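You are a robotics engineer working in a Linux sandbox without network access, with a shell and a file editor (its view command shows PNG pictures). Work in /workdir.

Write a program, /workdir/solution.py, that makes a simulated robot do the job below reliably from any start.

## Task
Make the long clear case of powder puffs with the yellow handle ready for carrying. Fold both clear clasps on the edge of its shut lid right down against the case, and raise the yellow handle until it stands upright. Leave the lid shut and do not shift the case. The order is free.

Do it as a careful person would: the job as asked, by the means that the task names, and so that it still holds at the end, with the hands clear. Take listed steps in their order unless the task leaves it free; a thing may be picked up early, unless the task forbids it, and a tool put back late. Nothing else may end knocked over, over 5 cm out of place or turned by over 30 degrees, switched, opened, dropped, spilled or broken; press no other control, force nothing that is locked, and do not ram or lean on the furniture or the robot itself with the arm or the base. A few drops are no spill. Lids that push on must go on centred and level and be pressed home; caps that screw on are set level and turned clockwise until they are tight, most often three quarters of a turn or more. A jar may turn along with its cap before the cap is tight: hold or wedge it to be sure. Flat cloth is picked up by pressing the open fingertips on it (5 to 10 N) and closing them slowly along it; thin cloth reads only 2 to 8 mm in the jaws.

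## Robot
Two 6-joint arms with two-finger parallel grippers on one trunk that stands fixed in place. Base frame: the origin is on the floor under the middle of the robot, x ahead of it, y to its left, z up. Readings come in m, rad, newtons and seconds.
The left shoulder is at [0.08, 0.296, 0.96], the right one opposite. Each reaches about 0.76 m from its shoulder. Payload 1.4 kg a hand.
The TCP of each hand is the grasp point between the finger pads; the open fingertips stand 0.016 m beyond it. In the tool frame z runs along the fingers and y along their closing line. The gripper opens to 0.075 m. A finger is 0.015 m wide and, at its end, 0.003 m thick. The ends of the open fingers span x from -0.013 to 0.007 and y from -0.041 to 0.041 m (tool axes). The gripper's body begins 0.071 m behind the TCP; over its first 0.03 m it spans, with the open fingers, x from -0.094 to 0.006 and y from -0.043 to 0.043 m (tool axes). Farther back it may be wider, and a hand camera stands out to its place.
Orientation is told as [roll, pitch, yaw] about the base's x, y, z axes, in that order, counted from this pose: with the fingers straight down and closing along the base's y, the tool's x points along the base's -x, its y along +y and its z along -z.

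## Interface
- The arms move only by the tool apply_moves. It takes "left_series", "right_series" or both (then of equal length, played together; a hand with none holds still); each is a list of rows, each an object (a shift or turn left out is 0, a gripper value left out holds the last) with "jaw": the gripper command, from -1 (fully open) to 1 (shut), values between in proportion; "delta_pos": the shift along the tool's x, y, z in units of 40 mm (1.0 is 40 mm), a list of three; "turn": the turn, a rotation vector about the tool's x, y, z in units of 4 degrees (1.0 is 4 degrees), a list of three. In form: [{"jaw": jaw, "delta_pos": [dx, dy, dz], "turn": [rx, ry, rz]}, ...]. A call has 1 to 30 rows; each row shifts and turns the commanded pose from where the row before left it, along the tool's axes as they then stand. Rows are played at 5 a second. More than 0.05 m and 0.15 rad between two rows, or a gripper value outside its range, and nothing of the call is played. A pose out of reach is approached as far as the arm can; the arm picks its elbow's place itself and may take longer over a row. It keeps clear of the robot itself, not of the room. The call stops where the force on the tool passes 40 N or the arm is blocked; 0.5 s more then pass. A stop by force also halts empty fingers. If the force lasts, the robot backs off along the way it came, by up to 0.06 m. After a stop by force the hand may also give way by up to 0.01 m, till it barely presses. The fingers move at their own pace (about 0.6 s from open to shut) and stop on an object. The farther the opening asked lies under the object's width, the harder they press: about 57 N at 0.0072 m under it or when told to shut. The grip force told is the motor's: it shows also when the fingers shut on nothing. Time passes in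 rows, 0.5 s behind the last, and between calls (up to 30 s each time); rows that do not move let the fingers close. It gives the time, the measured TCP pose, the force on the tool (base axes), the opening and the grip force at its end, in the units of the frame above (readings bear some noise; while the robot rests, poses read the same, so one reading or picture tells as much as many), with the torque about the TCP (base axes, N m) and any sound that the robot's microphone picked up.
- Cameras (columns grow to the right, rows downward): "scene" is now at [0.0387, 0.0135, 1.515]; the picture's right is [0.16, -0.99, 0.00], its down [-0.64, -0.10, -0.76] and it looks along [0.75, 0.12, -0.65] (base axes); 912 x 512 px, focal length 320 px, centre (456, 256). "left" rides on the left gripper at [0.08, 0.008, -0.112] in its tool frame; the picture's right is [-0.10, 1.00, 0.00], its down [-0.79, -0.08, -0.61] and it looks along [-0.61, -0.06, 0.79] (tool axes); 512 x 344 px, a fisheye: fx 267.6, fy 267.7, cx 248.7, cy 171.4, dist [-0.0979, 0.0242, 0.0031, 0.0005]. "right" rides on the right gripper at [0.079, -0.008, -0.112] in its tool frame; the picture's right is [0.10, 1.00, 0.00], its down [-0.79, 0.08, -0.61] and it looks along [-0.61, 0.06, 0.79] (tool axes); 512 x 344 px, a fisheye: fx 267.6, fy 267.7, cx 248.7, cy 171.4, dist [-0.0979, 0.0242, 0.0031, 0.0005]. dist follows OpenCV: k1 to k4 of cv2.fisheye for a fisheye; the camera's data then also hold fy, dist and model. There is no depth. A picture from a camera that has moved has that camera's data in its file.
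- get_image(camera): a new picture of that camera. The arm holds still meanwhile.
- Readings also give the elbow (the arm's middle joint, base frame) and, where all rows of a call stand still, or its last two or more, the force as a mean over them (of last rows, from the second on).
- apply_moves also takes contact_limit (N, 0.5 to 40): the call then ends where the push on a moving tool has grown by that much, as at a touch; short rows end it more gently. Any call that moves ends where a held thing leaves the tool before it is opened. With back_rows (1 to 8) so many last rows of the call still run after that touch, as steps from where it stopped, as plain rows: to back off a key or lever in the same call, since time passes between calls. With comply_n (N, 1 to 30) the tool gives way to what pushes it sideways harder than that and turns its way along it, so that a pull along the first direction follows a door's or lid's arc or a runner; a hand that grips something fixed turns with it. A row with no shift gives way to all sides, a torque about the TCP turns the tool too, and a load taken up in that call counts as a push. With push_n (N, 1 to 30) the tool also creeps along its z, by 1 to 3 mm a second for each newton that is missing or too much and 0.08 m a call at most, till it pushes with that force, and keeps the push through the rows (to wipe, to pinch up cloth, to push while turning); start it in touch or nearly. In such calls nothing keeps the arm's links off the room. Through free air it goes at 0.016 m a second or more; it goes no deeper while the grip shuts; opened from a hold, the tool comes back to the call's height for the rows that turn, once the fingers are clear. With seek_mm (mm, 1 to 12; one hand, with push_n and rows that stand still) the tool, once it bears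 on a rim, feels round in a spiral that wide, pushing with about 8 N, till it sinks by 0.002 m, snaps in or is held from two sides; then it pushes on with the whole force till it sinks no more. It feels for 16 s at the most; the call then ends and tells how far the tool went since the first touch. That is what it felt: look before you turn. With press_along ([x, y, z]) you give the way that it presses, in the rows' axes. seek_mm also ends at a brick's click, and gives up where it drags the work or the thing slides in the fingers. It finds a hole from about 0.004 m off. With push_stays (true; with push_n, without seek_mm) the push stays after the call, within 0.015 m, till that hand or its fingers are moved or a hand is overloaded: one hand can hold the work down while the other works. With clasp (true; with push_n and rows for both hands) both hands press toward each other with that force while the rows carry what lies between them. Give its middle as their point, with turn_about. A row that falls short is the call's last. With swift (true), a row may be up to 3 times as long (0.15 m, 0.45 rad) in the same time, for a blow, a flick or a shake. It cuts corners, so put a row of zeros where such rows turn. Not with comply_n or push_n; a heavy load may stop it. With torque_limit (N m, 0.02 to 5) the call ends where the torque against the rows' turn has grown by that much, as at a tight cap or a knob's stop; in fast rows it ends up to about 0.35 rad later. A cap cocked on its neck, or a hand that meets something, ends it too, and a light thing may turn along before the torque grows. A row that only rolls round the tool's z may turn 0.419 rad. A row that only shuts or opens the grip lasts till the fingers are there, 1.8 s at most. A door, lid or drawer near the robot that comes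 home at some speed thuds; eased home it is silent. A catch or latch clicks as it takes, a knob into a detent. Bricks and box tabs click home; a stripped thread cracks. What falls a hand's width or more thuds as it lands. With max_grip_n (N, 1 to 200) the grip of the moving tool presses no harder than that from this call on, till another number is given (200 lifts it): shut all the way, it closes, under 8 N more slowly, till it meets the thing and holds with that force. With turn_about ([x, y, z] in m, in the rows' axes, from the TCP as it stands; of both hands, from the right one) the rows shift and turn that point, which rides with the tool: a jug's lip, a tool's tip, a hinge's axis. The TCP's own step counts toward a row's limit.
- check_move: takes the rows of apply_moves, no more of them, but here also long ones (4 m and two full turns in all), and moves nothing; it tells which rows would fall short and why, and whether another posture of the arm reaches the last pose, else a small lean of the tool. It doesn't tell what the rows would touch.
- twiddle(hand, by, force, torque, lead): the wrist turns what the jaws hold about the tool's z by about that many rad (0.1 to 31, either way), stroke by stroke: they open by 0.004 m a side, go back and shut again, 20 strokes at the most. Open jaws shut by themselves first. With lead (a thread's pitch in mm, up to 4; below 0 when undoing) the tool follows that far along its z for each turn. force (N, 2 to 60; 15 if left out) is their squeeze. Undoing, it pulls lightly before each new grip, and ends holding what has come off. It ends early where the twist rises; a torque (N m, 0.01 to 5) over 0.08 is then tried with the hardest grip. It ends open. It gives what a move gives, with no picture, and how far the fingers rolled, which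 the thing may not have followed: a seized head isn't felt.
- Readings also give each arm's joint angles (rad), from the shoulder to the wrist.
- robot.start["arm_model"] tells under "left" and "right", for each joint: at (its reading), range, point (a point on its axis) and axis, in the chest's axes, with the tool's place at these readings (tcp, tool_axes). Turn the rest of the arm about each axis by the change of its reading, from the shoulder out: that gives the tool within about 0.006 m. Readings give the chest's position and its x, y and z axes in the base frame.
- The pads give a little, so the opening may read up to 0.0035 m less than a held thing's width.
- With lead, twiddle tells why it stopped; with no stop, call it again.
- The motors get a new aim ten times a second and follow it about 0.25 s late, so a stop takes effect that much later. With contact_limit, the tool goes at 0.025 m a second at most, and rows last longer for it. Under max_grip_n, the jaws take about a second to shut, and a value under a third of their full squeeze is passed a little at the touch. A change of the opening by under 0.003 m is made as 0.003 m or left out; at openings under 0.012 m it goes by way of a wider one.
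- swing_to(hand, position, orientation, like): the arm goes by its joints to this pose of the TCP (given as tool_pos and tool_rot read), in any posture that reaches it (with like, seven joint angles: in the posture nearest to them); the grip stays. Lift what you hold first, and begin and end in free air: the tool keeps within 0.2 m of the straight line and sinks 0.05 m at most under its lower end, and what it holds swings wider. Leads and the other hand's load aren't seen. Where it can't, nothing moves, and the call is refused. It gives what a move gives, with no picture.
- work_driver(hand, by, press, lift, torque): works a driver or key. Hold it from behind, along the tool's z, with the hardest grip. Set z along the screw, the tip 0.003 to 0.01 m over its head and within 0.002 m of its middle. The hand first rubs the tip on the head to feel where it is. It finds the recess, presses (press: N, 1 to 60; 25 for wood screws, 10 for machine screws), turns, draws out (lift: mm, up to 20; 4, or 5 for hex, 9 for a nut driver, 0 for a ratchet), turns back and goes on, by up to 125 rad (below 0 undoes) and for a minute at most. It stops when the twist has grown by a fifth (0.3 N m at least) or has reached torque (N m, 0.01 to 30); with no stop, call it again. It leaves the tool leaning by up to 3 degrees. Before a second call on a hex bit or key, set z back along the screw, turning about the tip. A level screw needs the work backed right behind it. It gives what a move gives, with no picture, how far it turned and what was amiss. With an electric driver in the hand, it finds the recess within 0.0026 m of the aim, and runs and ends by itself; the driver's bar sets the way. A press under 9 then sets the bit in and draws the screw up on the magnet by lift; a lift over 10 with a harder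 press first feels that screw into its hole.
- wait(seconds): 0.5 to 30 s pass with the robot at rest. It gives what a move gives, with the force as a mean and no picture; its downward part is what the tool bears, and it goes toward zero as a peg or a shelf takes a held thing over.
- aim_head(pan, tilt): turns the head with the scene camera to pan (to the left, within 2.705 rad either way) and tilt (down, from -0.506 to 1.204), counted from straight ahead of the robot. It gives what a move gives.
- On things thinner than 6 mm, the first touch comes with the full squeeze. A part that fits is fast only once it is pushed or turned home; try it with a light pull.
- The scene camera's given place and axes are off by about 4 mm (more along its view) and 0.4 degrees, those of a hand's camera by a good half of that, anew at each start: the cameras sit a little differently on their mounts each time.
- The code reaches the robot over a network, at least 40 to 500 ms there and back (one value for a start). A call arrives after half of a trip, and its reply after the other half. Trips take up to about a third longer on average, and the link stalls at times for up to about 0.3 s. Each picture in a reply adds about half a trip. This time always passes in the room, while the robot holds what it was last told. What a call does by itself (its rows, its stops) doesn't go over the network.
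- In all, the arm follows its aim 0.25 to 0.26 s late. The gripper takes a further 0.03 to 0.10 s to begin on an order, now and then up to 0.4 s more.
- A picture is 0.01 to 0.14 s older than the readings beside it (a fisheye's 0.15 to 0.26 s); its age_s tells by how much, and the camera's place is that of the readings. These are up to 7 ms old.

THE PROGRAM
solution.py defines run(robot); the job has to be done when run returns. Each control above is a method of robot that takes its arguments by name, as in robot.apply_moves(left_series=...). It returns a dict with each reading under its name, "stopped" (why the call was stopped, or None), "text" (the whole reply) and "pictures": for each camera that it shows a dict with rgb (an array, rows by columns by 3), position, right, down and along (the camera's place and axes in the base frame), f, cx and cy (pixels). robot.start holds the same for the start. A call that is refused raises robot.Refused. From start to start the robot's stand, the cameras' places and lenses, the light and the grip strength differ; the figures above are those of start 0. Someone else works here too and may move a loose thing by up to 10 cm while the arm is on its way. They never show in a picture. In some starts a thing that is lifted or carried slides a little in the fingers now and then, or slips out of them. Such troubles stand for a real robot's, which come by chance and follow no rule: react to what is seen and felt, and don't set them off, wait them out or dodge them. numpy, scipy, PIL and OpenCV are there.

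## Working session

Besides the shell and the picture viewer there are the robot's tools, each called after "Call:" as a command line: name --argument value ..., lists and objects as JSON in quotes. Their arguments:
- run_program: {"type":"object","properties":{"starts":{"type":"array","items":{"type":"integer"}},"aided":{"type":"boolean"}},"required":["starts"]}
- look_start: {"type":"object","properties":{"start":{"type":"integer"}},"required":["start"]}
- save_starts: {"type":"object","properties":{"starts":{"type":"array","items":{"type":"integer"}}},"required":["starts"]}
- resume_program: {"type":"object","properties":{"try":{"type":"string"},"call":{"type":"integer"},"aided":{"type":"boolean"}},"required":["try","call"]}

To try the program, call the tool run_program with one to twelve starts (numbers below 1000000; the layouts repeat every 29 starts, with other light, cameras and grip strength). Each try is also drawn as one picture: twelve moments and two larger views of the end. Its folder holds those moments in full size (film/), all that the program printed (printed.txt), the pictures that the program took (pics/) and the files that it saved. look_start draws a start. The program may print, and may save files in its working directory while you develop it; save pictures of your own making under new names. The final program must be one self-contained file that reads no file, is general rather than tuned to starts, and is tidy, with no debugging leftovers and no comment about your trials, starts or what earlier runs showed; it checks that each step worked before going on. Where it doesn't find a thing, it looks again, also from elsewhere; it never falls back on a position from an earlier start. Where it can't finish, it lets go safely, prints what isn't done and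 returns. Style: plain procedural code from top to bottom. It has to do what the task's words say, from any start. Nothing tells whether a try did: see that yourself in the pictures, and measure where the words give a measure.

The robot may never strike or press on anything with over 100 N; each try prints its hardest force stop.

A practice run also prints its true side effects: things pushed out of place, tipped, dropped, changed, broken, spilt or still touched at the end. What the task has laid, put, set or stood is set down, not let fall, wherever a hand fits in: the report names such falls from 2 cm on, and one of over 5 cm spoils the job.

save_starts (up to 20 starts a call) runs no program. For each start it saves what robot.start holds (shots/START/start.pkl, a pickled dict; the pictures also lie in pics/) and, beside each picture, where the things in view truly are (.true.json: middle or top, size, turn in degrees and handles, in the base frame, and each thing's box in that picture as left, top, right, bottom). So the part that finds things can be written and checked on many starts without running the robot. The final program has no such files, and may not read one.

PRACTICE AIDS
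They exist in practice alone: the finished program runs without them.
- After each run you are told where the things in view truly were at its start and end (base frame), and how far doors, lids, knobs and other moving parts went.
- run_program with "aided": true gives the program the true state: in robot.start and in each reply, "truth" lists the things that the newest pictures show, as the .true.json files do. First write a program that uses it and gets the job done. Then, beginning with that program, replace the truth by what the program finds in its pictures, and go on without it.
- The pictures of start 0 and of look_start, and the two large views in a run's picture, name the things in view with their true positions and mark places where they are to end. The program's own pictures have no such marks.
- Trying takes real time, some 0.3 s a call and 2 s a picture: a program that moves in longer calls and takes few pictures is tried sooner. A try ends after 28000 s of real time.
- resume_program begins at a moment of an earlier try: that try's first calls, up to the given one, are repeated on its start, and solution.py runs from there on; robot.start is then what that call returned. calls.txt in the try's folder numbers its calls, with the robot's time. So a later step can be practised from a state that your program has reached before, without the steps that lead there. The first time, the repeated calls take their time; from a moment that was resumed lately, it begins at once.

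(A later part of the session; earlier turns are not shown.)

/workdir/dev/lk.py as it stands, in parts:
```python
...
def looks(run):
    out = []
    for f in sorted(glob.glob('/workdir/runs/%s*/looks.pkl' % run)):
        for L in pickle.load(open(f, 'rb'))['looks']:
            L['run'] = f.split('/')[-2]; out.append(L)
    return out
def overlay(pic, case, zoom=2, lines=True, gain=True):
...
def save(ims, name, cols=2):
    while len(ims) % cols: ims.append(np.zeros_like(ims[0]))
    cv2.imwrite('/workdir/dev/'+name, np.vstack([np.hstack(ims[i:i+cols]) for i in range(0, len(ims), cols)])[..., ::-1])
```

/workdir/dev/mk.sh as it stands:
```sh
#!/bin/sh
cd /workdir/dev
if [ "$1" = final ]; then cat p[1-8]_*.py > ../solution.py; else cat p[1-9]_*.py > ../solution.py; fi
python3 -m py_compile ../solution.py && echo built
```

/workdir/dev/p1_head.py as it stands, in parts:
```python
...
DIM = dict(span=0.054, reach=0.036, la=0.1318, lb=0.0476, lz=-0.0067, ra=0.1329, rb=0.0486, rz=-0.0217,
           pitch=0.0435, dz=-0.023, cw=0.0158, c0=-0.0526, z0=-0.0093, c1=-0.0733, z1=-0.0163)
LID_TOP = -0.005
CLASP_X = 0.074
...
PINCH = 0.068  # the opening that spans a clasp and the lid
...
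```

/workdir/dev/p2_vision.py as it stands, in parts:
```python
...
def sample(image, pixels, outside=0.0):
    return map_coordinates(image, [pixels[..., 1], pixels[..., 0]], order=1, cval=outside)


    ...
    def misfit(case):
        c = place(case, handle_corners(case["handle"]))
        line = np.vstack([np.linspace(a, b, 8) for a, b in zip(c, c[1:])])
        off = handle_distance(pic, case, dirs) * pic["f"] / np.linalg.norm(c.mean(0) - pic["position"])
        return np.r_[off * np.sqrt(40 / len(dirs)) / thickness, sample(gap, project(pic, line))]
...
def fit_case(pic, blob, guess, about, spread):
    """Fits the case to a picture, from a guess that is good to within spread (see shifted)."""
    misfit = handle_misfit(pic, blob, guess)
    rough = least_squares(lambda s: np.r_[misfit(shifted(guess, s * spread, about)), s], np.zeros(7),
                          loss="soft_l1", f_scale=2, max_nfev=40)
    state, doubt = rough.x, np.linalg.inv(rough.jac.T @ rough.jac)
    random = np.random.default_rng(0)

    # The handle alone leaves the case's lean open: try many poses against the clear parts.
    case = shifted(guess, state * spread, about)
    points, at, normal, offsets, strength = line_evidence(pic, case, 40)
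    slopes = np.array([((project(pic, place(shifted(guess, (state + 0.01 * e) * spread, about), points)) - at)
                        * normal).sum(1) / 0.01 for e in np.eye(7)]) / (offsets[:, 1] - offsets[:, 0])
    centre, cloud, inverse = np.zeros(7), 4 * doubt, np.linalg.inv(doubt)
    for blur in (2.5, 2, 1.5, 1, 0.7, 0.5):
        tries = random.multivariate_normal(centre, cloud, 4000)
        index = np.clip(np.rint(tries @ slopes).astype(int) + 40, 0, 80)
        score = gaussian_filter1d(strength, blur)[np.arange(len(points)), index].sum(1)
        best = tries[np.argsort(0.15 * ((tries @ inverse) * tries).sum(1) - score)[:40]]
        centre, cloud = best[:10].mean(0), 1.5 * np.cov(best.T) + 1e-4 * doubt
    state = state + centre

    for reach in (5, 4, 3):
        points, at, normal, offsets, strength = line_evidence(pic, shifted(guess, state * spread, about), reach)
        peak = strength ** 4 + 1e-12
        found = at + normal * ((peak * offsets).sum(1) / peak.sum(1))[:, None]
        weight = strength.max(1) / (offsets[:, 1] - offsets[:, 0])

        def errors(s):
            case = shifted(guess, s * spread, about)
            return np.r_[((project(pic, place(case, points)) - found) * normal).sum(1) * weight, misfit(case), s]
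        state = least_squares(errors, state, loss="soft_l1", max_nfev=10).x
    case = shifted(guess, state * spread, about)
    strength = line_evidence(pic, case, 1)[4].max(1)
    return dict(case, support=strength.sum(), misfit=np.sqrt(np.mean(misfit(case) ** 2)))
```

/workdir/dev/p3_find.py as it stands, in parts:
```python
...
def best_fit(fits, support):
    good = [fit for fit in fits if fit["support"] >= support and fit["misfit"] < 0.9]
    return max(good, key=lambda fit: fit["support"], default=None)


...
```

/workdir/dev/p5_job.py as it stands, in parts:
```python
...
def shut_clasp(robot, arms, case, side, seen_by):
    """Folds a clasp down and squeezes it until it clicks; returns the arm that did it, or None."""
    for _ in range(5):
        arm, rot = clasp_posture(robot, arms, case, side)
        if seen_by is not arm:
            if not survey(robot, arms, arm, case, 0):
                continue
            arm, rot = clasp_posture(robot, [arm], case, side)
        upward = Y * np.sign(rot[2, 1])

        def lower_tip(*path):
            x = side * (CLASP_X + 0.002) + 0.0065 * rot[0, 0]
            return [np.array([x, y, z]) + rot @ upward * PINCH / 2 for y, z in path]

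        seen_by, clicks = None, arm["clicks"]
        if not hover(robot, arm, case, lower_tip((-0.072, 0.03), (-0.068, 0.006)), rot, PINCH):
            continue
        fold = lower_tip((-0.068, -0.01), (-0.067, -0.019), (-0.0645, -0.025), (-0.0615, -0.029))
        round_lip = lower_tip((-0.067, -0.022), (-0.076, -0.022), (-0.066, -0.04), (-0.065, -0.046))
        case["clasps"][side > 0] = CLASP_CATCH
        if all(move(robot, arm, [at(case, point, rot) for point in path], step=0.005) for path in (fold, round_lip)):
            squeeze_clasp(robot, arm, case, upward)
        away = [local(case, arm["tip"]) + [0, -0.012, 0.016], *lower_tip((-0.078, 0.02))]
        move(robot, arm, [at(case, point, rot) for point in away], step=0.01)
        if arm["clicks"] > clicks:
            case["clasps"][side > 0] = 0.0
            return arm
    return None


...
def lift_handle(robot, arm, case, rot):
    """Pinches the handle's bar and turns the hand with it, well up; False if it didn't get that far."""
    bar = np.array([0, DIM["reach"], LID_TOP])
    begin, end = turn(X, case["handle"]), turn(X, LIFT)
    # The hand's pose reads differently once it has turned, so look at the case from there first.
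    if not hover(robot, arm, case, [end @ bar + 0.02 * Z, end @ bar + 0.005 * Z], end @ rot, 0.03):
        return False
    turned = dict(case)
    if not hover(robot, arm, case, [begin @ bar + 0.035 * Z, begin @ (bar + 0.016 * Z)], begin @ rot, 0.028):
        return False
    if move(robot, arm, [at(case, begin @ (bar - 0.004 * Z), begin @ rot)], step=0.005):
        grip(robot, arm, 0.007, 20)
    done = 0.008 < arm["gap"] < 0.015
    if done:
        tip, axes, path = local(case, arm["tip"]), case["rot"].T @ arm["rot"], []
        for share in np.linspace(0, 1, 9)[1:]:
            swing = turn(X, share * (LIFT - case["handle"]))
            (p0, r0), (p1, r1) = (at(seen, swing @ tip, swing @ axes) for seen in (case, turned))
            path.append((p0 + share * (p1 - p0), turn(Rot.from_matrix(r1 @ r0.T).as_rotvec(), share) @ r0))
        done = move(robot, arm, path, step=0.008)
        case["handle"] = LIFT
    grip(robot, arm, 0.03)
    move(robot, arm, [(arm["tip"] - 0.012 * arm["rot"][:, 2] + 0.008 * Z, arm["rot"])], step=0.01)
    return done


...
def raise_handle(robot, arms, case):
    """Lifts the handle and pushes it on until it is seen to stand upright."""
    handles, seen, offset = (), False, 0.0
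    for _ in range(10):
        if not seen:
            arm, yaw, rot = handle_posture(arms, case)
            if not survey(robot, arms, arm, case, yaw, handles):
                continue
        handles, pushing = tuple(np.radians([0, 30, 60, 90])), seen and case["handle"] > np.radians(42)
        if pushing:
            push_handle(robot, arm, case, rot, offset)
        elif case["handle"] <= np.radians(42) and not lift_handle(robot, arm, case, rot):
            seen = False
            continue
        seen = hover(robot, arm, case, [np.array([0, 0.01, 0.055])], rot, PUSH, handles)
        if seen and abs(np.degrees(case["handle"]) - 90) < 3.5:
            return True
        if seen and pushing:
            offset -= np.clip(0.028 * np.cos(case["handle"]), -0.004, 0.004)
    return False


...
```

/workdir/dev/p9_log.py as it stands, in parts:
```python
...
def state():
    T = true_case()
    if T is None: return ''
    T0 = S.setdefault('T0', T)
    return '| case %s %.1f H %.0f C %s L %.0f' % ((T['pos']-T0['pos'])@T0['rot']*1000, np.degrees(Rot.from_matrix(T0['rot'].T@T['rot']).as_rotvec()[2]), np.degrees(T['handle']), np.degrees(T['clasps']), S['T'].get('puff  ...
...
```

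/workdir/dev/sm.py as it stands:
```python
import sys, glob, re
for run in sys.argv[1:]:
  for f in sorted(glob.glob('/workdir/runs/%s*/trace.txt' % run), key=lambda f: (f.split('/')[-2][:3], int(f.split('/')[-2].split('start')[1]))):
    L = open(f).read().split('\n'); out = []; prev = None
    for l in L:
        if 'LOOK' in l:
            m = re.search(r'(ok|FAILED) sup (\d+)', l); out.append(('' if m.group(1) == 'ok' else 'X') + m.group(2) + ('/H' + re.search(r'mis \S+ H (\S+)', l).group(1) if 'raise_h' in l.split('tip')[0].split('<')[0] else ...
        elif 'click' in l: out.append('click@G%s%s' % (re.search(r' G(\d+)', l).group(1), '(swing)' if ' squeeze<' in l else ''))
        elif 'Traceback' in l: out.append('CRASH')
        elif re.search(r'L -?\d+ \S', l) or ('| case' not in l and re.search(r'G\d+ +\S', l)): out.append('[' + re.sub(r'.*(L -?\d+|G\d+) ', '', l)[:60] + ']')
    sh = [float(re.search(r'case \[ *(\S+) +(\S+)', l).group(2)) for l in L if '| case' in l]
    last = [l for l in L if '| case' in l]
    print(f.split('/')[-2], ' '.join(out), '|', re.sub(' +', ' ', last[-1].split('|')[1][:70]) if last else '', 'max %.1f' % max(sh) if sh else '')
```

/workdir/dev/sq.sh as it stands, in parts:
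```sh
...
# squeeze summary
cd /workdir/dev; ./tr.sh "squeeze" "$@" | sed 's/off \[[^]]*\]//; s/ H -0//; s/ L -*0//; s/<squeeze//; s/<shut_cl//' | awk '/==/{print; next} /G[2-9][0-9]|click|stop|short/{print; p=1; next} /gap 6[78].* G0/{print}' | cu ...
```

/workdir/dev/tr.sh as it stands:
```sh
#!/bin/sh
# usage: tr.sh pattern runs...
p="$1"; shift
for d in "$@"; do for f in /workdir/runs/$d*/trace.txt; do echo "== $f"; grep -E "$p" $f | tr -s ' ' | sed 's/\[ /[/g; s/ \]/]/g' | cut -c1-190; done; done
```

```bash
cd /workdir/dev && python3 - <<'EOF'
s = open('p5_job.py').read()
s = s.replace('''            x = side * (CLASP_X + 0.002) + 0.0065 * rot[0, 0]
            return [np.array([x, y, z]) + rot @ upward * PINCH / 2 for y, z in path]
''', '''            to_hand = rot @ (upward * PINCH / 2 + 0.0065 * X) + 0.005 * abs(rot[2, 0]) * Z
            return [to_hand + [side * (CLASP_X + 0.002), y, z] for y, z in path]
''')
s = s.replace("(-0.066, -0.04), (-0.065, -0.046))", "(-0.065, -0.039), (-0.065, -0.045))")
s = s.replace('''bar = np.array([0, DIM["reach"], LID_TOP])''', '''bar = np.array([0, DIM["reach"] - 0.0015, LID_TOP])''')
open('p5_job.py', 'w').write(s)
s = open('p2_vision.py').read()
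s = s.replace("order=1, cval=outside)", 'order=1, mode="grid-constant", cval=outside)')
s = s.replace('''    state, doubt = rough.x, np.linalg.inv(rough.jac.T @ rough.jac)
''', '''    state, certainty = rough.x, rough.jac.T @ rough.jac + 0.01 * np.eye(7)
    doubt = np.linalg.pinv(certainty)
''')
s = s.replace("centre, cloud, inverse = np.zeros(7), 4 * doubt, np.linalg.inv(doubt)", "centre, cloud = np.zeros(7), 4 * doubt")
s = s.replace("((tries @ inverse) * tries)", "((tries @ certainty) * tries)")
s = s.replace("random.multivariate_normal(centre, cloud, 4000)", 'random.multivariate_normal(centre, cloud, 4000, check_valid="ignore")')
open('p2_vision.py', 'w').write(s)
EOF
./mk.sh
```

```text
built
```

Call:
run_program --starts '[5,7,0,1,2,3]' --aided true

```text
start 5: the program ran to its end; ended at 130 s after 75 calls; force stops 0; side effects: none; picture: runs/025_start5/film.png
truly, at the start (base frame, m): left clasp middle [0.317, -0.326, 0.817], turned to 74.8 degrees (shut 0.0, open 100.0); right clasp middle [0.317, -0.474, 0.817], turned to 74.8 degrees (shut 0.0, open 100.0); carry handle middle [0.409, -0.4, 0.829], turned to -0.0 degrees (shut 0.0, open 90.0); puff case lid middle [0.38, -0.4, 0.822], turned to -0.0 degrees (shut 0.0, open 184.0); powder puff middle [0.372, -0.35, 0.777]; powder puff middle [0.377, -0.341, 0.78]; powder puff middle [0.371, -0.325, 0.777]; powder puff middle [0.372, -0.371, 0.777]; powder puff middle [0.377, -0.308, 0.78]; powder puff middle [0.376, -0.333, 0.776]; powder puff middle [0.38, -0.363, 0.778]; powder puff middle [0.372, -0.291, 0.778]; powder puff middle [0.377, -0.299, 0.779]; powder puff middle [0.374, -0.394, 0.777]; powder puff middle [0.382, -0.386, 0.779]; stained powder puff middle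 [0.372, -0.279, 0.779]
truly, at the end (base frame, m): left clasp middle [0.327, -0.329, 0.807], turned to -0.0 degrees (shut 0.0, open 100.0); right clasp middle [0.331, -0.477, 0.807], turned to -0.0 degrees (shut 0.0, open 100.0); carry handle middle [0.384, -0.402, 0.858], turned to 91.3 degrees (shut 0.0, open 90.0); puff case lid middle [0.385, -0.402, 0.822], turned to -0.0 degrees (shut 0.0, open 184.0); powder puff middle [0.376, -0.373, 0.777]; powder puff middle [0.375, -0.352, 0.777]; powder puff middle [0.381, -0.343, 0.78]; powder puff middle [0.379, -0.396, 0.777]; powder puff middle [0.374, -0.327, 0.777]; powder puff middle [0.384, -0.364, 0.778]; powder puff middle [0.387, -0.388, 0.779]; powder puff middle [0.379, -0.335, 0.776]; powder puff middle [0.381, -0.423, 0.778]; powder puff middle [0.378, -0.413, 0.775]; powder puff middle [0.376, -0.432, 0.777]; powder puff middle [0.38, -0.31, 0.78]
truly, parts that move: left clasp turns from 0 (shut) to 100 (open) degrees: 74.8 at the start, -0 to 74.8 on the way, -0 at the end; right clasp turns from 0 (shut) to 100 (open) degrees: 74.8 at the start, -0 to 74.8 on the way, -0 at the end; carry handle turns from 0 (shut) to 90 (open) degrees: -0 at the start, -0 to 91.3 on the way, 91.3 at the end; puff case lid turns from 0 (shut) to 184 (open) degrees: -0 at the start, -0 to -0 on the way, -0 at the end
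Both clasps clicked shut and the handle stands upright.

start 7: the program ran to its end; ended at 146 s after 71 calls; force stops 0; side effects: none; picture: runs/025_start7/film.png
truly, at the start (base frame, m): left clasp middle [0.42, 0.029, 0.817], turned to 74.8 degrees (shut 0.0, open 100.0); carry handle middle [0.537, 0.042, 0.829], turned to -0.0 degrees (shut 0.0, open 90.0); stained powder puff middle [0.425, 0.101, 0.779]; powder puff middle [0.433, 0.093, 0.778]; powder puff middle [0.443, 0.09, 0.779]; powder puff middle [0.449, 0.085, 0.78]; powder puff middle [0.457, 0.068, 0.777]; powder puff middle [0.472, 0.061, 0.78]; powder puff middle [0.475, 0.051, 0.777]; puff case lid middle [0.516, 0.021, 0.822], turned to -0.0 degrees (shut 0.0, open 184.0); powder puff middle [0.49, 0.048, 0.778]; powder puff middle [0.49, 0.036, 0.777]; powder puff middle [0.508, 0.033, 0.779]; powder puff middle [0.508, 0.021, 0.777]; puff case middle [0.514, 0.019, 0.779], turned -45.0 degrees; powder puff middle [0.519, 0.009, 0.775]
truly, at the end (base frame, m): left clasp middle [0.433, 0.037, 0.807], turned to -0.0 degrees (shut 0.0, open 100.0); right clasp middle [0.537, -0.068, 0.807], turned to -0.0 degrees (shut 0.0, open 100.0); carry handle middle [0.525, 0.025, 0.858], turned to 88.5 degrees (shut 0.0, open 90.0); stained powder puff middle [0.434, 0.104, 0.779]; powder puff middle [0.442, 0.096, 0.778]; powder puff middle [0.451, 0.093, 0.779]; powder puff middle [0.457, 0.088, 0.78]; powder puff middle [0.465, 0.071, 0.777]; powder puff middle [0.474, 0.069, 0.776]; powder puff middle [0.481, 0.064, 0.78]; locking flap middle [0.693, 0.385, 0.893], turned to -0.0 degrees (shut 0.0, open 100.0); powder puff middle [0.483, 0.053, 0.777]
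truly, parts that move: left clasp turns from 0 (shut) to 100 (open) degrees: 74.8 at the start, -0 to 74.8 on the way, -0 at the end; carry handle turns from 0 (shut) to 90 (open) degrees: -0 at the start, -0 to 88.5 on the way, 88.5 at the end; puff case lid turns from 0 (shut) to 184 (open) degrees: -0 at the start, -0 to 0.1 on the way, -0 at the end; powder compact lid turns from 0 (shut) to 125 (open) degrees: 110 at the start, 110 to 110 on the way, 110 at the end; right clasp turns from 0 (shut) to 100 (open) degrees: 74.8 at the start, -0 to 74.8 on the way, -0 at the end; locking flap turns from 0 (shut) to 100 (open) degrees: -0 at the start, -0 to -0 on the way, -0 at the end
Both clasps clicked shut and the handle stands upright.

start 0: the program ran to its end; ended at 208 s after 103 calls; force stops 0; side effects: none; picture: runs/025_start0/film.png
truly, at the start (base frame, m): carry handle middle [0.572, 0.148, 0.829], turned to -0.0 degrees (shut 0.0, open 90.0); stained powder puff middle [0.46, 0.207, 0.779]; powder puff middle [0.469, 0.198, 0.778]; powder puff middle [0.478, 0.196, 0.779]; powder puff middle [0.484, 0.191, 0.78]; powder puff middle [0.492, 0.174, 0.777]; powder puff middle [0.501, 0.172, 0.776]; powder puff middle [0.508, 0.167, 0.78]; powder puff middle [0.51, 0.157, 0.777]; powder puff middle [0.525, 0.154, 0.778]; puff case lid middle [0.552, 0.127, 0.822], turned to -0.0 degrees (shut 0.0, open 184.0); powder puff middle [0.525, 0.142, 0.777]; powder puff middle [0.543, 0.139, 0.779]; powder puff middle [0.543, 0.127, 0.777]; puff case middle [0.55, 0.125, 0.779], turned -45.0 degrees; powder puff middle [0.554, 0.115, 0.775]
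truly, at the end (base frame, m): left clasp middle [0.469, 0.137, 0.807], turned to -0.0 degrees (shut 0.0, open 100.0); right clasp middle [0.572, 0.032, 0.807], turned to -0.0 degrees (shut 0.0, open 100.0); carry handle middle [0.54, 0.103, 0.829], turned to 180.0 degrees (shut 0.0, open 90.0); stained powder puff middle [0.469, 0.207, 0.779]; powder puff middle [0.474, 0.199, 0.778]; powder puff middle [0.484, 0.196, 0.779]; powder puff middle [0.491, 0.192, 0.779]; powder puff middle [0.496, 0.175, 0.778]; powder puff middle [0.507, 0.173, 0.776]; powder compact lid middle [0.243, 0.685, 0.799], turned to 110.0 degrees (shut 0.0, open 125.0); powder puff middle [0.512, 0.168, 0.78]; powder compact middle [0.198, 0.651, 0.756], turned -53.0 degrees; powder puff middle [0.516, 0.158, 0.777]; powder puff middle [0.534, 0.151, 0.778]; powder puff middle [0.534, 0.139, 0.777]; puff case lid middle [0.561, 0.124, 0.822], turned to -0.0 degrees (shut 0.0, open 184.0)
truly, parts that move: carry handle turns from 0 (shut) to 90 (open) degrees: -0 at the start, -0 to 180 on the way, 180 at the end; puff case lid turns from 0 (shut) to 184 (open) degrees: -0 at the start, -0 to 0.1 on the way, -0 at the end; powder compact lid turns from 0 (shut) to 125 (open) degrees: 110 at the start, 110 to 110 on the way, 110 at the end; left clasp turns from 0 (shut) to 100 (open) degrees: 74.8 at the start, -0 to 74.8 on the way, -0 at the end; right clasp turns from 0 (shut) to 100 (open) degrees: 74.8 at the start, -0 to 74.8 on the way, -0 at the end
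Not done: raise the handle

start 1: the program ran to its end; ended at 153 s after 84 calls; force stops 0; side effects: none; picture: runs/025_start1/film.png
truly, at the start (base frame, m): left clasp middle [0.42, 0.029, 0.817], turned to 74.8 degrees (shut 0.0, open 100.0); right clasp middle [0.524, -0.075, 0.817], turned to 74.8 degrees (shut 0.0, open 100.0); carry handle middle [0.537, 0.042, 0.829], turned to -0.0 degrees (shut 0.0, open 90.0); stained powder puff middle [0.425, 0.101, 0.779]; powder puff middle [0.433, 0.093, 0.778]; powder puff middle [0.443, 0.09, 0.779]; powder puff middle [0.449, 0.085, 0.78]; powder puff middle [0.457, 0.068, 0.777]; powder puff middle [0.466, 0.066, 0.776]; powder puff middle [0.472, 0.061, 0.78]; powder puff middle [0.475, 0.051, 0.777]; powder puff middle [0.49, 0.048, 0.778]; puff case lid middle [0.516, 0.021, 0.822], turned to -0.0 degrees (shut 0.0, open 184.0); powder puff middle [0.49, 0.036, 0.777]; powder puff middle [0.508, 0.033, 0.779]; powder puff middle [0.508, 0.021, 0.777]
truly, at the end (base frame, m): left clasp middle [0.426, 0.032, 0.807], turned to -0.0 degrees (shut 0.0, open 100.0); right clasp middle [0.533, -0.07, 0.807], turned to -0.0 degrees (shut 0.0, open 100.0); carry handle middle [0.519, 0.023, 0.858], turned to 88.0 degrees (shut 0.0, open 90.0); powder compact lid middle [0.208, 0.579, 0.799], turned to 110.0 degrees (shut 0.0, open 125.0); powder compact middle [0.162, 0.545, 0.756], turned -53.0 degrees; stained powder puff middle [0.425, 0.099, 0.779]; powder puff middle [0.434, 0.091, 0.778]; powder puff middle [0.443, 0.089, 0.779]; powder puff middle [0.449, 0.084, 0.78]; powder puff middle [0.458, 0.068, 0.777]; powder puff middle [0.467, 0.065, 0.776]; powder puff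 middle [0.474, 0.06, 0.78]; powder puff middle [0.476, 0.05, 0.777]; locking flap middle [0.693, 0.385, 0.893], turned to -0.0 degrees (shut 0.0, open 100.0); powder puff middle [0.491, 0.048, 0.778]
truly, parts that move: left clasp turns from 0 (shut) to 100 (open) degrees: 74.8 at the start, -0 to 74.8 on the way, -0 at the end; right clasp turns from 0 (shut) to 100 (open) degrees: 74.8 at the start, -0 to 74.8 on the way, -0 at the end; carry handle turns from 0 (shut) to 90 (open) degrees: -0 at the start, -0 to 88 on the way, 88 at the end; puff case lid turns from 0 (shut) to 184 (open) degrees: -0 at the start, -0 to -0 on the way, -0 at the end; powder compact lid turns from 0 (shut) to 125 (open) degrees: 110 at the start, 110 to 110 on the way, 110 at the end; locking flap turns from 0 (shut) to 100 (open) degrees: -0 at the start, -0 to -0 on the way, -0 at the end
Both clasps clicked shut and the handle stands upright.

start 2: the program ran to its end; ended at 153 s after 83 calls; force stops 0; side effects: none; picture: runs/025_start2/film.png
truly, at the start (base frame, m): left clasp middle [0.455, 0.065, 0.817], turned to 74.8 degrees (shut 0.0, open 100.0); right clasp middle [0.56, -0.04, 0.817], turned to 74.8 degrees (shut 0.0, open 100.0); carry handle middle [0.572, 0.077, 0.829], turned to -0.0 degrees (shut 0.0, open 90.0); stained powder puff middle [0.46, 0.136, 0.779]; powder puff middle [0.468, 0.128, 0.778]; powder puff middle [0.478, 0.125, 0.779]; powder puff middle [0.484, 0.12, 0.78]; powder puff middle [0.492, 0.104, 0.777]; powder puff middle [0.501, 0.101, 0.776]; powder puff middle [0.508, 0.096, 0.78]; powder puff middle [0.51, 0.086, 0.777]; powder puff middle [0.525, 0.084, 0.778]; puff case lid middle [0.552, 0.057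, 0.822], turned to -0.0 degrees (shut 0.0, open 184.0); powder puff middle [0.525, 0.071, 0.777]; powder puff middle [0.543, 0.068, 0.779]; powder puff middle [0.543, 0.057, 0.777]
truly, at the end (base frame, m): left clasp middle [0.466, 0.071, 0.807], turned to -0.0 degrees (shut 0.0, open 100.0); right clasp middle [0.572, -0.032, 0.807], turned to -0.0 degrees (shut 0.0, open 100.0); carry handle middle [0.557, 0.059, 0.858], turned to 92.8 degrees (shut 0.0, open 90.0); powder compact lid middle [0.243, 0.614, 0.799], turned to 110.0 degrees (shut 0.0, open 125.0); stained powder puff middle [0.465, 0.138, 0.779]; powder puff middle [0.472, 0.132, 0.778]; powder puff middle [0.482, 0.13, 0.779]; powder puff middle [0.488, 0.124, 0.78]; powder puff middle [0.498, 0.107, 0.777]; powder puff middle [0.507, 0.104, 0.776]; powder puff middle [0.514, 0.099, 0.78]; powder puff middle [0.516, 0.089, 0.777]
truly, parts that move: left clasp turns from 0 (shut) to 100 (open) degrees: 74.8 at the start, -0 to 74.8 on the way, -0 at the end; right clasp turns from 0 (shut) to 100 (open) degrees: 74.8 at the start, -0 to 74.8 on the way, -0 at the end; carry handle turns from 0 (shut) to 90 (open) degrees: -0 at the start, -0 to 126.4 on the way, 92.8 at the end; puff case lid turns from 0 (shut) to 184 (open) degrees: -0 at the start, -0 to 0.1 on the way, -0 at the end; powder compact lid turns from 0 (shut) to 125 (open) degrees: 110 at the start, 110 to 110 on the way, 110 at the end
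Both clasps clicked shut and the handle stands upright.

start 3: the program ran to its end; ended at 166 s after 84 calls; force stops 0; side effects: none; picture: runs/025_start3/film.png
truly, at the start (base frame, m): left clasp middle [0.455, 0.135, 0.817], turned to 74.8 degrees (shut 0.0, open 100.0); carry handle middle [0.572, 0.148, 0.829], turned to -0.0 degrees (shut 0.0, open 90.0); stained powder puff middle [0.46, 0.207, 0.779]; powder puff middle [0.469, 0.198, 0.778]; powder puff middle [0.478, 0.196, 0.779]; powder puff middle [0.484, 0.191, 0.78]; powder puff middle [0.492, 0.174, 0.777]; powder puff middle [0.501, 0.172, 0.776]; powder puff middle [0.508, 0.167, 0.78]; powder puff middle [0.51, 0.157, 0.777]; puff case lid middle [0.552, 0.127, 0.822], turned to -0.0 degrees (shut 0.0, open 184.0); powder puff middle [0.525, 0.154, 0.778]; powder puff middle [0.525, 0.142, 0.777]; powder puff middle [0.543, 0.139, 0.779]; powder puff middle [0.543, 0.127, 0.777]; puff case middle [0.55, 0.125, 0.779], turned -45.0 degrees
truly, at the end (base frame, m): left clasp middle [0.467, 0.139, 0.807], turned to -0.0 degrees (shut 0.0, open 100.0); right clasp middle [0.576, 0.04, 0.807], turned to -0.0 degrees (shut 0.0, open 100.0); carry handle middle [0.559, 0.131, 0.858], turned to 90.3 degrees (shut 0.0, open 90.0); stained powder puff middle [0.464, 0.206, 0.779]; powder puff middle [0.473, 0.198, 0.778]; powder puff middle [0.482, 0.197, 0.779]; powder puff middle [0.489, 0.191, 0.78]; powder puff middle [0.497, 0.175, 0.777]; powder compact lid middle [0.243, 0.685, 0.799], turned to 110.0 degrees (shut 0.0, open 125.0); powder compact middle [0.198, 0.651, 0.756], turned -53.0 degrees; powder puff middle [0.507, 0.173, 0.776]; powder puff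 middle [0.513, 0.169, 0.78]; powder puff middle [0.517, 0.159, 0.777]; powder puff middle [0.532, 0.157, 0.778]; powder puff middle [0.532, 0.145, 0.777]; puff case lid middle [0.559, 0.131, 0.822], turned to -0.0 degrees (shut 0.0, open 184.0)
truly, parts that move: left clasp turns from 0 (shut) to 100 (open) degrees: 74.8 at the start, -0 to 74.8 on the way, -0 at the end; carry handle turns from 0 (shut) to 90 (open) degrees: -0 at the start, -0 to 90.3 on the way, 90.3 at the end; puff case lid turns from 0 (shut) to 184 (open) degrees: -0 at the start, -0 to 0.1 on the way, -0 at the end; powder compact lid turns from 0 (shut) to 125 (open) degrees: 110 at the start, 110 to 110 on the way, 110 at the end; right clasp turns from 0 (shut) to 100 (open) degrees: 74.8 at the start, -0 to 74.8 on the way, -0 at the end
Both clasps clicked shut and the handle stands upright.
```

```bash
cd /workdir/dev && python3 sm.py 025 | cut -c1-300
```

```text
025_start0 97 85 75 click@G42(swing) 45 45 click@G42(swing) 44 40 40 38 38 38/H54 40/H-101 42 41/H83 39/H-105 42 39/H86 39/H-101 46 X46 38 29/H129 28/H155 X28/H155 |  case [8.5 4.2 0. ] -0.4 H 180 C [-0. -0.] L -0 max 7.1
025_start1 83 76 66 click@G41(swing) 48 50 click@G43(swing) 58 40 40 45 44 41/H55 44/H83 41/H87 |  case [0.7 2.1 0. ] 1.2 H 88 C [-0. -0.] L -0 max 5.7
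025_start2 96 83 74 click@G38(swing) 51 52 click@G36(swing) 45 39 42 36 40 38/H55 43/H-105 45 X45 39 30/H123 39/H95 39/H92 |  case [2.1 6.4 0. ] 0.8 H 93 C [-0. -0.] L -0 max 6.4
025_start3 98 82 69 click@G41(swing) 52 51 94 42 41 click@G35(swing) 48 39 38 38 41 41/H56 41/H82 40/H89 |  case [2.1 7.8 0. ] 2.8 H 90 C [-0. -0.] L -0 max 7.8
025_start5 89 59 53 click@G36(swing) 53 54 click@G35(swing) 57 44 41 49 49 43/H58 47/H86 47/H92 |  case [2. 5. 0.] 1.7 H 91 C [-0. -0.] L -0 max 6.0
025_start7 83 77 64 click@G39(swing) 50 47 click@G35 54 41 42 40 44 40/H53 42/H88 |  case [4.2 8.5 0. ] 0.0 H 88 C [-0. -0.] L -0 max 8.5
```

```bash
cd /workdir/dev && ./tr.sh "LOOK.*raise_h|push_h" 025_start0 | sed 's/ C \[-0. -0.\]//; s/ L -*0//; s/<raise_h//' | cut -c1-170 | head -16; ./tr.sh "." 025_start3 | sed 's/ H -0//; s/ L -*0//; s/<squeeze//; s/<shut_cl//' | awk '$1>=26 && $1<=56' | grep -v settle | cut -c1-170; cat lk.py
```

```text
== /workdir/runs/025_start0/trace.txt
 47 LOOK survey tip [-103.8 0.9 87.4] ok sup 44 mis 0.46 H -1 err [-4.7 -6. 2.] [-2.5 0.5 4.5] | case [0. 4.2 0.] 0.4 H -0
 49 LOOK lift_ha tip [1.3 24.9 37.2] ok sup 40 mis 0.47 H -1 err [-3.5 0.9 -7.9] [-3.5 -1.7 2.2] | case [0. 4.2 0.] 0.4 H -0
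 51 LOOK lift_ha tip [0.2 26. 29.3] ok sup 40 mis 0.44 H -1 err [-1.8 2.4 -9.2] [-4.5 -1.8 0.4] | case [0. 4.2 0.] 0.4 H -0
 53 LOOK lift_ha tip [0.7 28.5 37.2] ok sup 38 mis 0.47 H -1 err [-2.7 -2.6 -4.] [-4.1 -0.8 3.8] | case [0. 4.2 0.] 0.4 H -0
 55 LOOK lift_ha tip [2.3 34.1 12.2] ok sup 38 mis 0.47 H -1 err [-2.4 -4. -3.3] [-2.6 -1.1 4.6] | case [0. 4.2 0.] 0.4 H -0
 62 LOOK raise_h tip [1.2 7.2 52.4] ok sup 38 mis 0.45 H 54 err [-0.2 -2.5 -4.7] [-4.4 0.4 2.9] | case [-0. 7.1 0.] 0.4 H 56
 63 t126 l move<push_ha tip [0. -25.3 29.9] off [0. 1.6 -0.1] F [5. 3. -1.] gap 60.0 G0 | case [-0. 7.1 0.] 0.4 H 84
 64 t128 l move<push_ha tip [1. -8.9 29.8] off [1. 1.1 -0.2] F [-5. -4. -0.] gap 60.0 G0 | case [-0. 7.1 0.] 0.4 H 84
 66 LOOK raise_h tip [-41.5 8.1 53.] ok sup 40 mis 0.65 H -101 err [-42.4 -3.6 -6.] [-4.2 -0.6 3.4] | case [-0. 7.1 0.] 0.4 H 84
 68 LOOK survey tip [-57. 4.3 84.7] ok sup 42 mis 0.28 H 81 err [0.7 -2. -4.1] [-4.7 0.1 3.1] | case [-0. 7.1 0.] 0.4 H 84
 70 LOOK raise_h tip [-3.3 10.8 53.] ok sup 41 mis 0.27 H 83 err [-1.1 -1. -4.6] [-4. 0.3 3.2] | case [-0. 7.1 0.] 0.4 H 84
 71 t142 l move<push_ha tip [0.1 -24.9 29.8] off [0.1 2.1 -0.2] F [5. 2. 1.] gap 60.0 G0 | case [-0. 7.1 0.] 0.4 H 86
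 72 t143 l move<push_ha tip [1.2 -8.8 31.] off [1.2 1.2 1.] F [-4. -4. 1.] gap 60.0 G0 | case [-0. 7.1 0.] 0.4 H 86
 74 LOOK raise_h tip [-41.4 8.7 54.7] ok sup 39 mis 0.71 H -105 err [-43. -2.8 -5.8] [-4.5 -0.6 3.5] | case [-0. 7.1 0.] 0.4 H 86
 76 LOOK survey tip [-57.2 0.3 87.1] ok sup 42 mis 0.31 H 88 err [-0.6 -5.7 -0.9] [-3.4 0.8 3.4] | case [-0. 7.1 0.] 0.4 H 86
 27 LOOK shut_cl tip [60.6 -50.6 43.3] ok sup 52 mis 0.51 H -1 err [7.1 -5.6 -18.] [-4.5 -2. 1.3] | case [0. 0. 0.] 0.4 C [-0. 74.7]
 29 LOOK shut_cl tip [67.1 -39.4 22.8] ok sup 51 mis 0.47 H -1 err [5.5 -7.5 -19.4] [-4.5 -1.7 1.4] | case [0. 0. 0.] 0.4 C [-0. 74.7]
 30 t 56 r move<<genexp tip [68.4 -33.7 -11.7] off [-1.1 -1. -0.7] F [-3. -14. 1.] gap 68.0 G0 | case [0. 0. 0.] 0.4 C [-0. 13.3]
 31 t 59 r move<<genexp tip [68.2 -32.8 -14.] off [-1.3 3.4 12.9] F [0. -2. 4.] gap 68.0 G0 | case [-1.4 2.8 0.] 1.2 C [-0. 10.7]
 32 t 60 r grip tip [68.2 -31.7 -13.7] off [-1.3 4.4 13.3] F [0. -1. 4.] gap 70.9 G0 | case [-0.7 3.5 0.] 1.2 C [-0. 10.2]
 33 t 62 r press tip [68.3 -31.7 -13.8] off [-1.2 4.5 13.2] F [0. -1. 5.] gap 70.9 G0 | case [-0.7 3.5 0.] 1.2 C [-0. 10.]
 34 t 63 r grip tip [68.3 -31.6 -14.2] off [-1.2 4.6 12.8] F [-0. -3. 5.] gap 67.7 G0 | case [-1.4 4.2 0.] 1.6 C [-0. 10.3]
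 35 t 65 r move tip [67.8 -49.2 35.] off [-1.7 -0.1 -3.] F [-0. 2. -1.] gap 68.0 G0 | case [-1.4 4.2 0.] 1.6 C [-0. 11.1]
 38 LOOK survey tip [5.1 -106.3 74.9] ok sup 94 mis 0.39 H -1 err [12.4 -6.2 -19.5] [-3.9 -2.6 0.5] | case [-1.4 4.2 0.] 1.6 C [-0. 11.1]
 41 LOOK shut_cl tip [62.3 -42.2 48.2] ok sup 42 mis 0.46 H -1 err [5. -7.3 -21.2] [-4.3 -2.4 1.1] | case [-1.4 4.2 0.] 1.6 C [-0. 11.1]
 43 LOOK shut_cl tip [70.8 -36.1 22.6] ok sup 41 mis 0.47 H -1 err [6.1 -6.6 -21.3] [-4.2 -2.4 1.2] | case [-1.4 4.2 0.] 1.6 C [-0. 11.1]
 44 t 80 r move<<genexp tip [69.8 -32.5 -9.4] off [0.2 -0.5 1.8] F [-2. -10. 1.] gap 68.0 G0 | case [-1.4 4.2 0.] 1.6 C [-0. 11.1]
 45 t 83 r move<<genexp tip [69.6 -36.8 -26.] off [-0. -1.3 1.2] F [-1. -7. 2.] gap 68.0 G0 | case [-1.4 4.2 0.] 2.0 C [-0. 11.1]
 46 t 86 r press tip [66.7 -44.6 -41.9] off [-2.9 -9. -14.7] F [-2. -1. 22.] gap 68.8 G5 | case [-1.4 4.2 0.] 2.0 C [-0. 11.1]
 47 t 92 r grip tip [67.1 -43. -41.8] off [-2.5 -7.4 -14.6] F [-2. -0. 22.] gap 65.2 G17 | case [-1.4 4.2 0.] 2.0 C [-0. 10.6]
 48 t 93 r grip tip [67. -42.5 -41.7] off [-2.6 -6.9 -14.5] F [-0. 2. 22.] gap 64.4 G33 | case [-1.4 4.2 0.] 2.0 C [-0. 8.7]
 49 t 94 r grip tip [67. -42.5 -41.7] off [-2.6 -6.9 -14.5] F [-0. 3. 22.] gap 64.4 G33 | case [-1.4 4.2 0.] 2.0 C [-0. 8.7]
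 50 t 96 r press tip [64.4 -41.8 -42.1] off [-5.2 -6.2 -14.9] F [1. -3. 23.] gap 64.1 G33 | case [-1.4 4.2 0.] 2.0 C [-0. 8.2]
 51 t 98 r squeeze tip [64.7 -41.3 -41.5] off [-4.9 -5.7 -14.3] F [-0. 3. 23.] gap 61.2 G35 | case [-0.7 4.9 0.] 2.0 C [-0. -0.] heard: click
 52 t 99 r grip tip [64.5 -41.3 -41.5] off [-5.1 -5.7 -14.3] F [1. 3. 22.] gap 61.6 G13 | case [-1.4 5.7 0.] 2.0 C [-0. -0.]
 53 t103 r press tip [68.9 -36.5 -29.1] off [-0.7 -0.9 -1.9] F [0. 2. 6.] gap 61.2 G12 | case [-1.4 5.7 0.] 2.0 C [-0. -0.]
 54 t104 r grip tip [69.2 -36.5 -29.6] off [-0.4 -1. -2.4] F [1. 4. 6.] gap 63.7 G2 | case [-0.7 4.9 0.] 2.0 C [-0. -0.]
 55 t106 r press tip [69.6 -35.1 -25.5] off [-0. 0.5 1.7] F [-0. 1. 1.] gap 63.4 G0 | case [-1.4 5.7 0.] 2.0 C [-0. -0.]
 56 t107 r grip tip [69.7 -35.2 -25.7] off [0.1 0.4 1.5] F [1. 1. 1.] gap 67.7 G0 | case [-1.4 5.7 0.] 2.0 C [-0. -0.]
import pickle, glob, sys, numpy as np, cv2
for f in sorted(glob.glob('/workdir/dev/p[1-8]_*.py')): exec(open(f).read())
np.set_printoptions(precision=1, suppress=True, linewidth=200)
def looks(run):
    out = []
    for f in sorted(glob.glob('/workdir/runs/%s*/looks.pkl' % run)):
        for L in pickle.load(open(f, 'rb'))['looks']:
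            L['run'] = f.split('/')[-2]; out.append(L)
    return out
def overlay(pic, case, zoom=2, lines=True, gain=True):
    im = pic['rgb'].astype(np.float32)
    if gain: im = np.clip(im*230/np.percentile(im, 99), 0, 255)
    im = cv2.resize(im.astype(np.uint8), None, fx=zoom, fy=zoom, interpolation=cv2.INTER_CUBIC)
    pic = dict(pic, position=np.asarray(pic['position'], float))
    def dots(P, col):
        for p in project(pic, place(case, P)):
            cv2.circle(im, tuple(int(x) for x in np.rint((p+0.5)*zoom-0.5)), 1, col, -1)
    if lines and case is not None:
        dots(bright_lines()[:, :3], (255, 0, 0))
        for s, a in zip((-1, 1), case['clasps']): dots(clasp_outline(s, a)[:, :3], (0, 0, 255))
        c = handle_corners(case['handle']); dots(np.vstack([np.linspace(a, b, 10) for a, b in zip(c, c[1:])]), (0, 160, 0))
    return im
def save(ims, name, cols=2):
    while len(ims) % cols: ims.append(np.zeros_like(ims[0]))
    cv2.imwrite('/workdir/dev/'+name, np.vstack([np.hstack(ims[i:i+cols]) for i in range(0, len(ims), cols)])[..., ::-1])
```

```bash
cd /workdir/dev && python3 - <<'EOF'
from lk import *
Ls = looks('025_start0')
sel = [L for L in Ls if L['n'] in (66, 70)]
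Ls3 = looks('025_start3')
sel += [L for L in Ls3 if L['n'] in (29, 43)]
save([overlay(L['pic'], L['after'], zoom=1.6) for L in sel], 'o1.png')
EOF
```

```text
(no output)
```

View /workdir/dev/o1.png

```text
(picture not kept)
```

```bash
cd /workdir/dev && python3 - <<'EOF'
s = open('p5_job.py').read()
old = s[s.index("        round_lip = "):s.index("\n", s.index("        round_lip = "))]
s = s.replace(old, "        round_lip = lower_tip((-0.068, -0.02), (-0.086, -0.014), (-0.077, -0.026), (-0.07, -0.035),\n                              (-0.0655, -0.0395), (-0.065, -0.045))")
s = s.replace("tuple(np.radians([0, 30, 60, 90]))", "tuple(np.radians([0, 50, 85, 115]))")
open('p5_job.py', 'w').write(s)
s = open('p2_vision.py').read()
s = s.replace('''    return dict(case, support=strength.sum(), misfit=np.sqrt(np.mean(misfit(case) ** 2)))''',
'''    return dict(case, support=strength.sum() - 0.3 * state[:3] @ state[:3], misfit=np.sqrt(np.mean(misfit(case) ** 2)))''')
open('p2_vision.py', 'w').write(s)
s = open('p3_find.py').read()
s = s.replace('''fit["misfit"] < 0.9]''', '''fit["misfit"] < 0.9 and -0.15 < fit["handle"] < 3.3]''')
open('p3_find.py', 'w').write(s)
EOF
grep -n "round_lip = " -A1 p5_job.py; cat vb.py; ./mk.sh
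```

```text
128:        round_lip = lower_tip((-0.068, -0.02), (-0.086, -0.014), (-0.077, -0.026), (-0.07, -0.035),
129-                              (-0.0655, -0.0395), (-0.065, -0.045))
import sys; sys.path.insert(0,'/workdir/dev')
from lk import *
from multiprocessing import Pool
def job(l):
    pic=prepare(l['pic']); case=l['after'] if l['ok'] else l['before']
    T=l['T']
    if T: case=dict(case,clasps=T['clasps'])
    blob = pic["mask"].copy(); blob[blob] = handle_distance(pic, case, rays(pic, np.argwhere(blob)[:, ::-1].astype(float))) < 0.07
    far='survey' in l['who']; hd=0.5 if T and T['handle']>.3 else .01
    sp=np.r_[[0.02]*3+[0.07]*3 if far else [0.008]*3+[0.025]*3,hd]
    ref=fit_case(pic,blob,case,l['tip'],sp); rng=np.random.default_rng(l['n']); fits=[ref]
    for k in range(5):
        g=shifted(ref,rng.normal(size=7)*np.r_[sp[:6]*.7,0 if hd<.1 else .2],l['tip']); fits.append(fit_case(pic,blob,g,l['tip'],sp))
    ref=max(fits,key=lambda f:f['support'])
    E=np.array([np.r_[np.linalg.norm(local(f,l['tip'])-local(ref,l['tip']))*1000,np.degrees(Rot.from_matrix(ref['rot'].T@f['rot']).magnitude()),f['support'],np.degrees(f['handle']-(T['handle'] if T else 0)),f['misfit']] for f in fits[1:]])
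    return l['run'],l['n'],l['hand'],far,ref['support'],E
if __name__=='__main__':
    LL=[];seen={}
    for l in sum((looks(r) for r in sys.argv[1:]),[]):
        k=(l['run'],l['hand']); seen[k]=seen.get(k,0)+1
        if l['hand']=='left' or seen[k]<=6: LL.append(l)
    with Pool(2) as p: R=p.map(job,LL)
    for hand in ('right','left'):
        for far in (True,False):
            r=[x for x in R if x[2]==hand and x[3]==far]
            if not r: continue
            E=np.vstack([x[5] for x in r])
            print(hand,'far' if far else 'near',len(r),'ref sup',np.percentile([x[4] for x in r],[0,10,50]),'pos',np.percentile(E[:,0],[50,90,97,100]),'rot',np.percentile(E[:,1],[50,90,97,100]),'H',np.percentile(E[:,3],[0,10,50,90,100]),'mis',E[:,4].max().round(2))
    for x in R:
        bad=x[5][x[5][:,0]>(10 if x[3] else 3.5)]
        if len(bad): print(*x[:4],round(x[4]),*[str(b[:3]) for b in bad])
built
```

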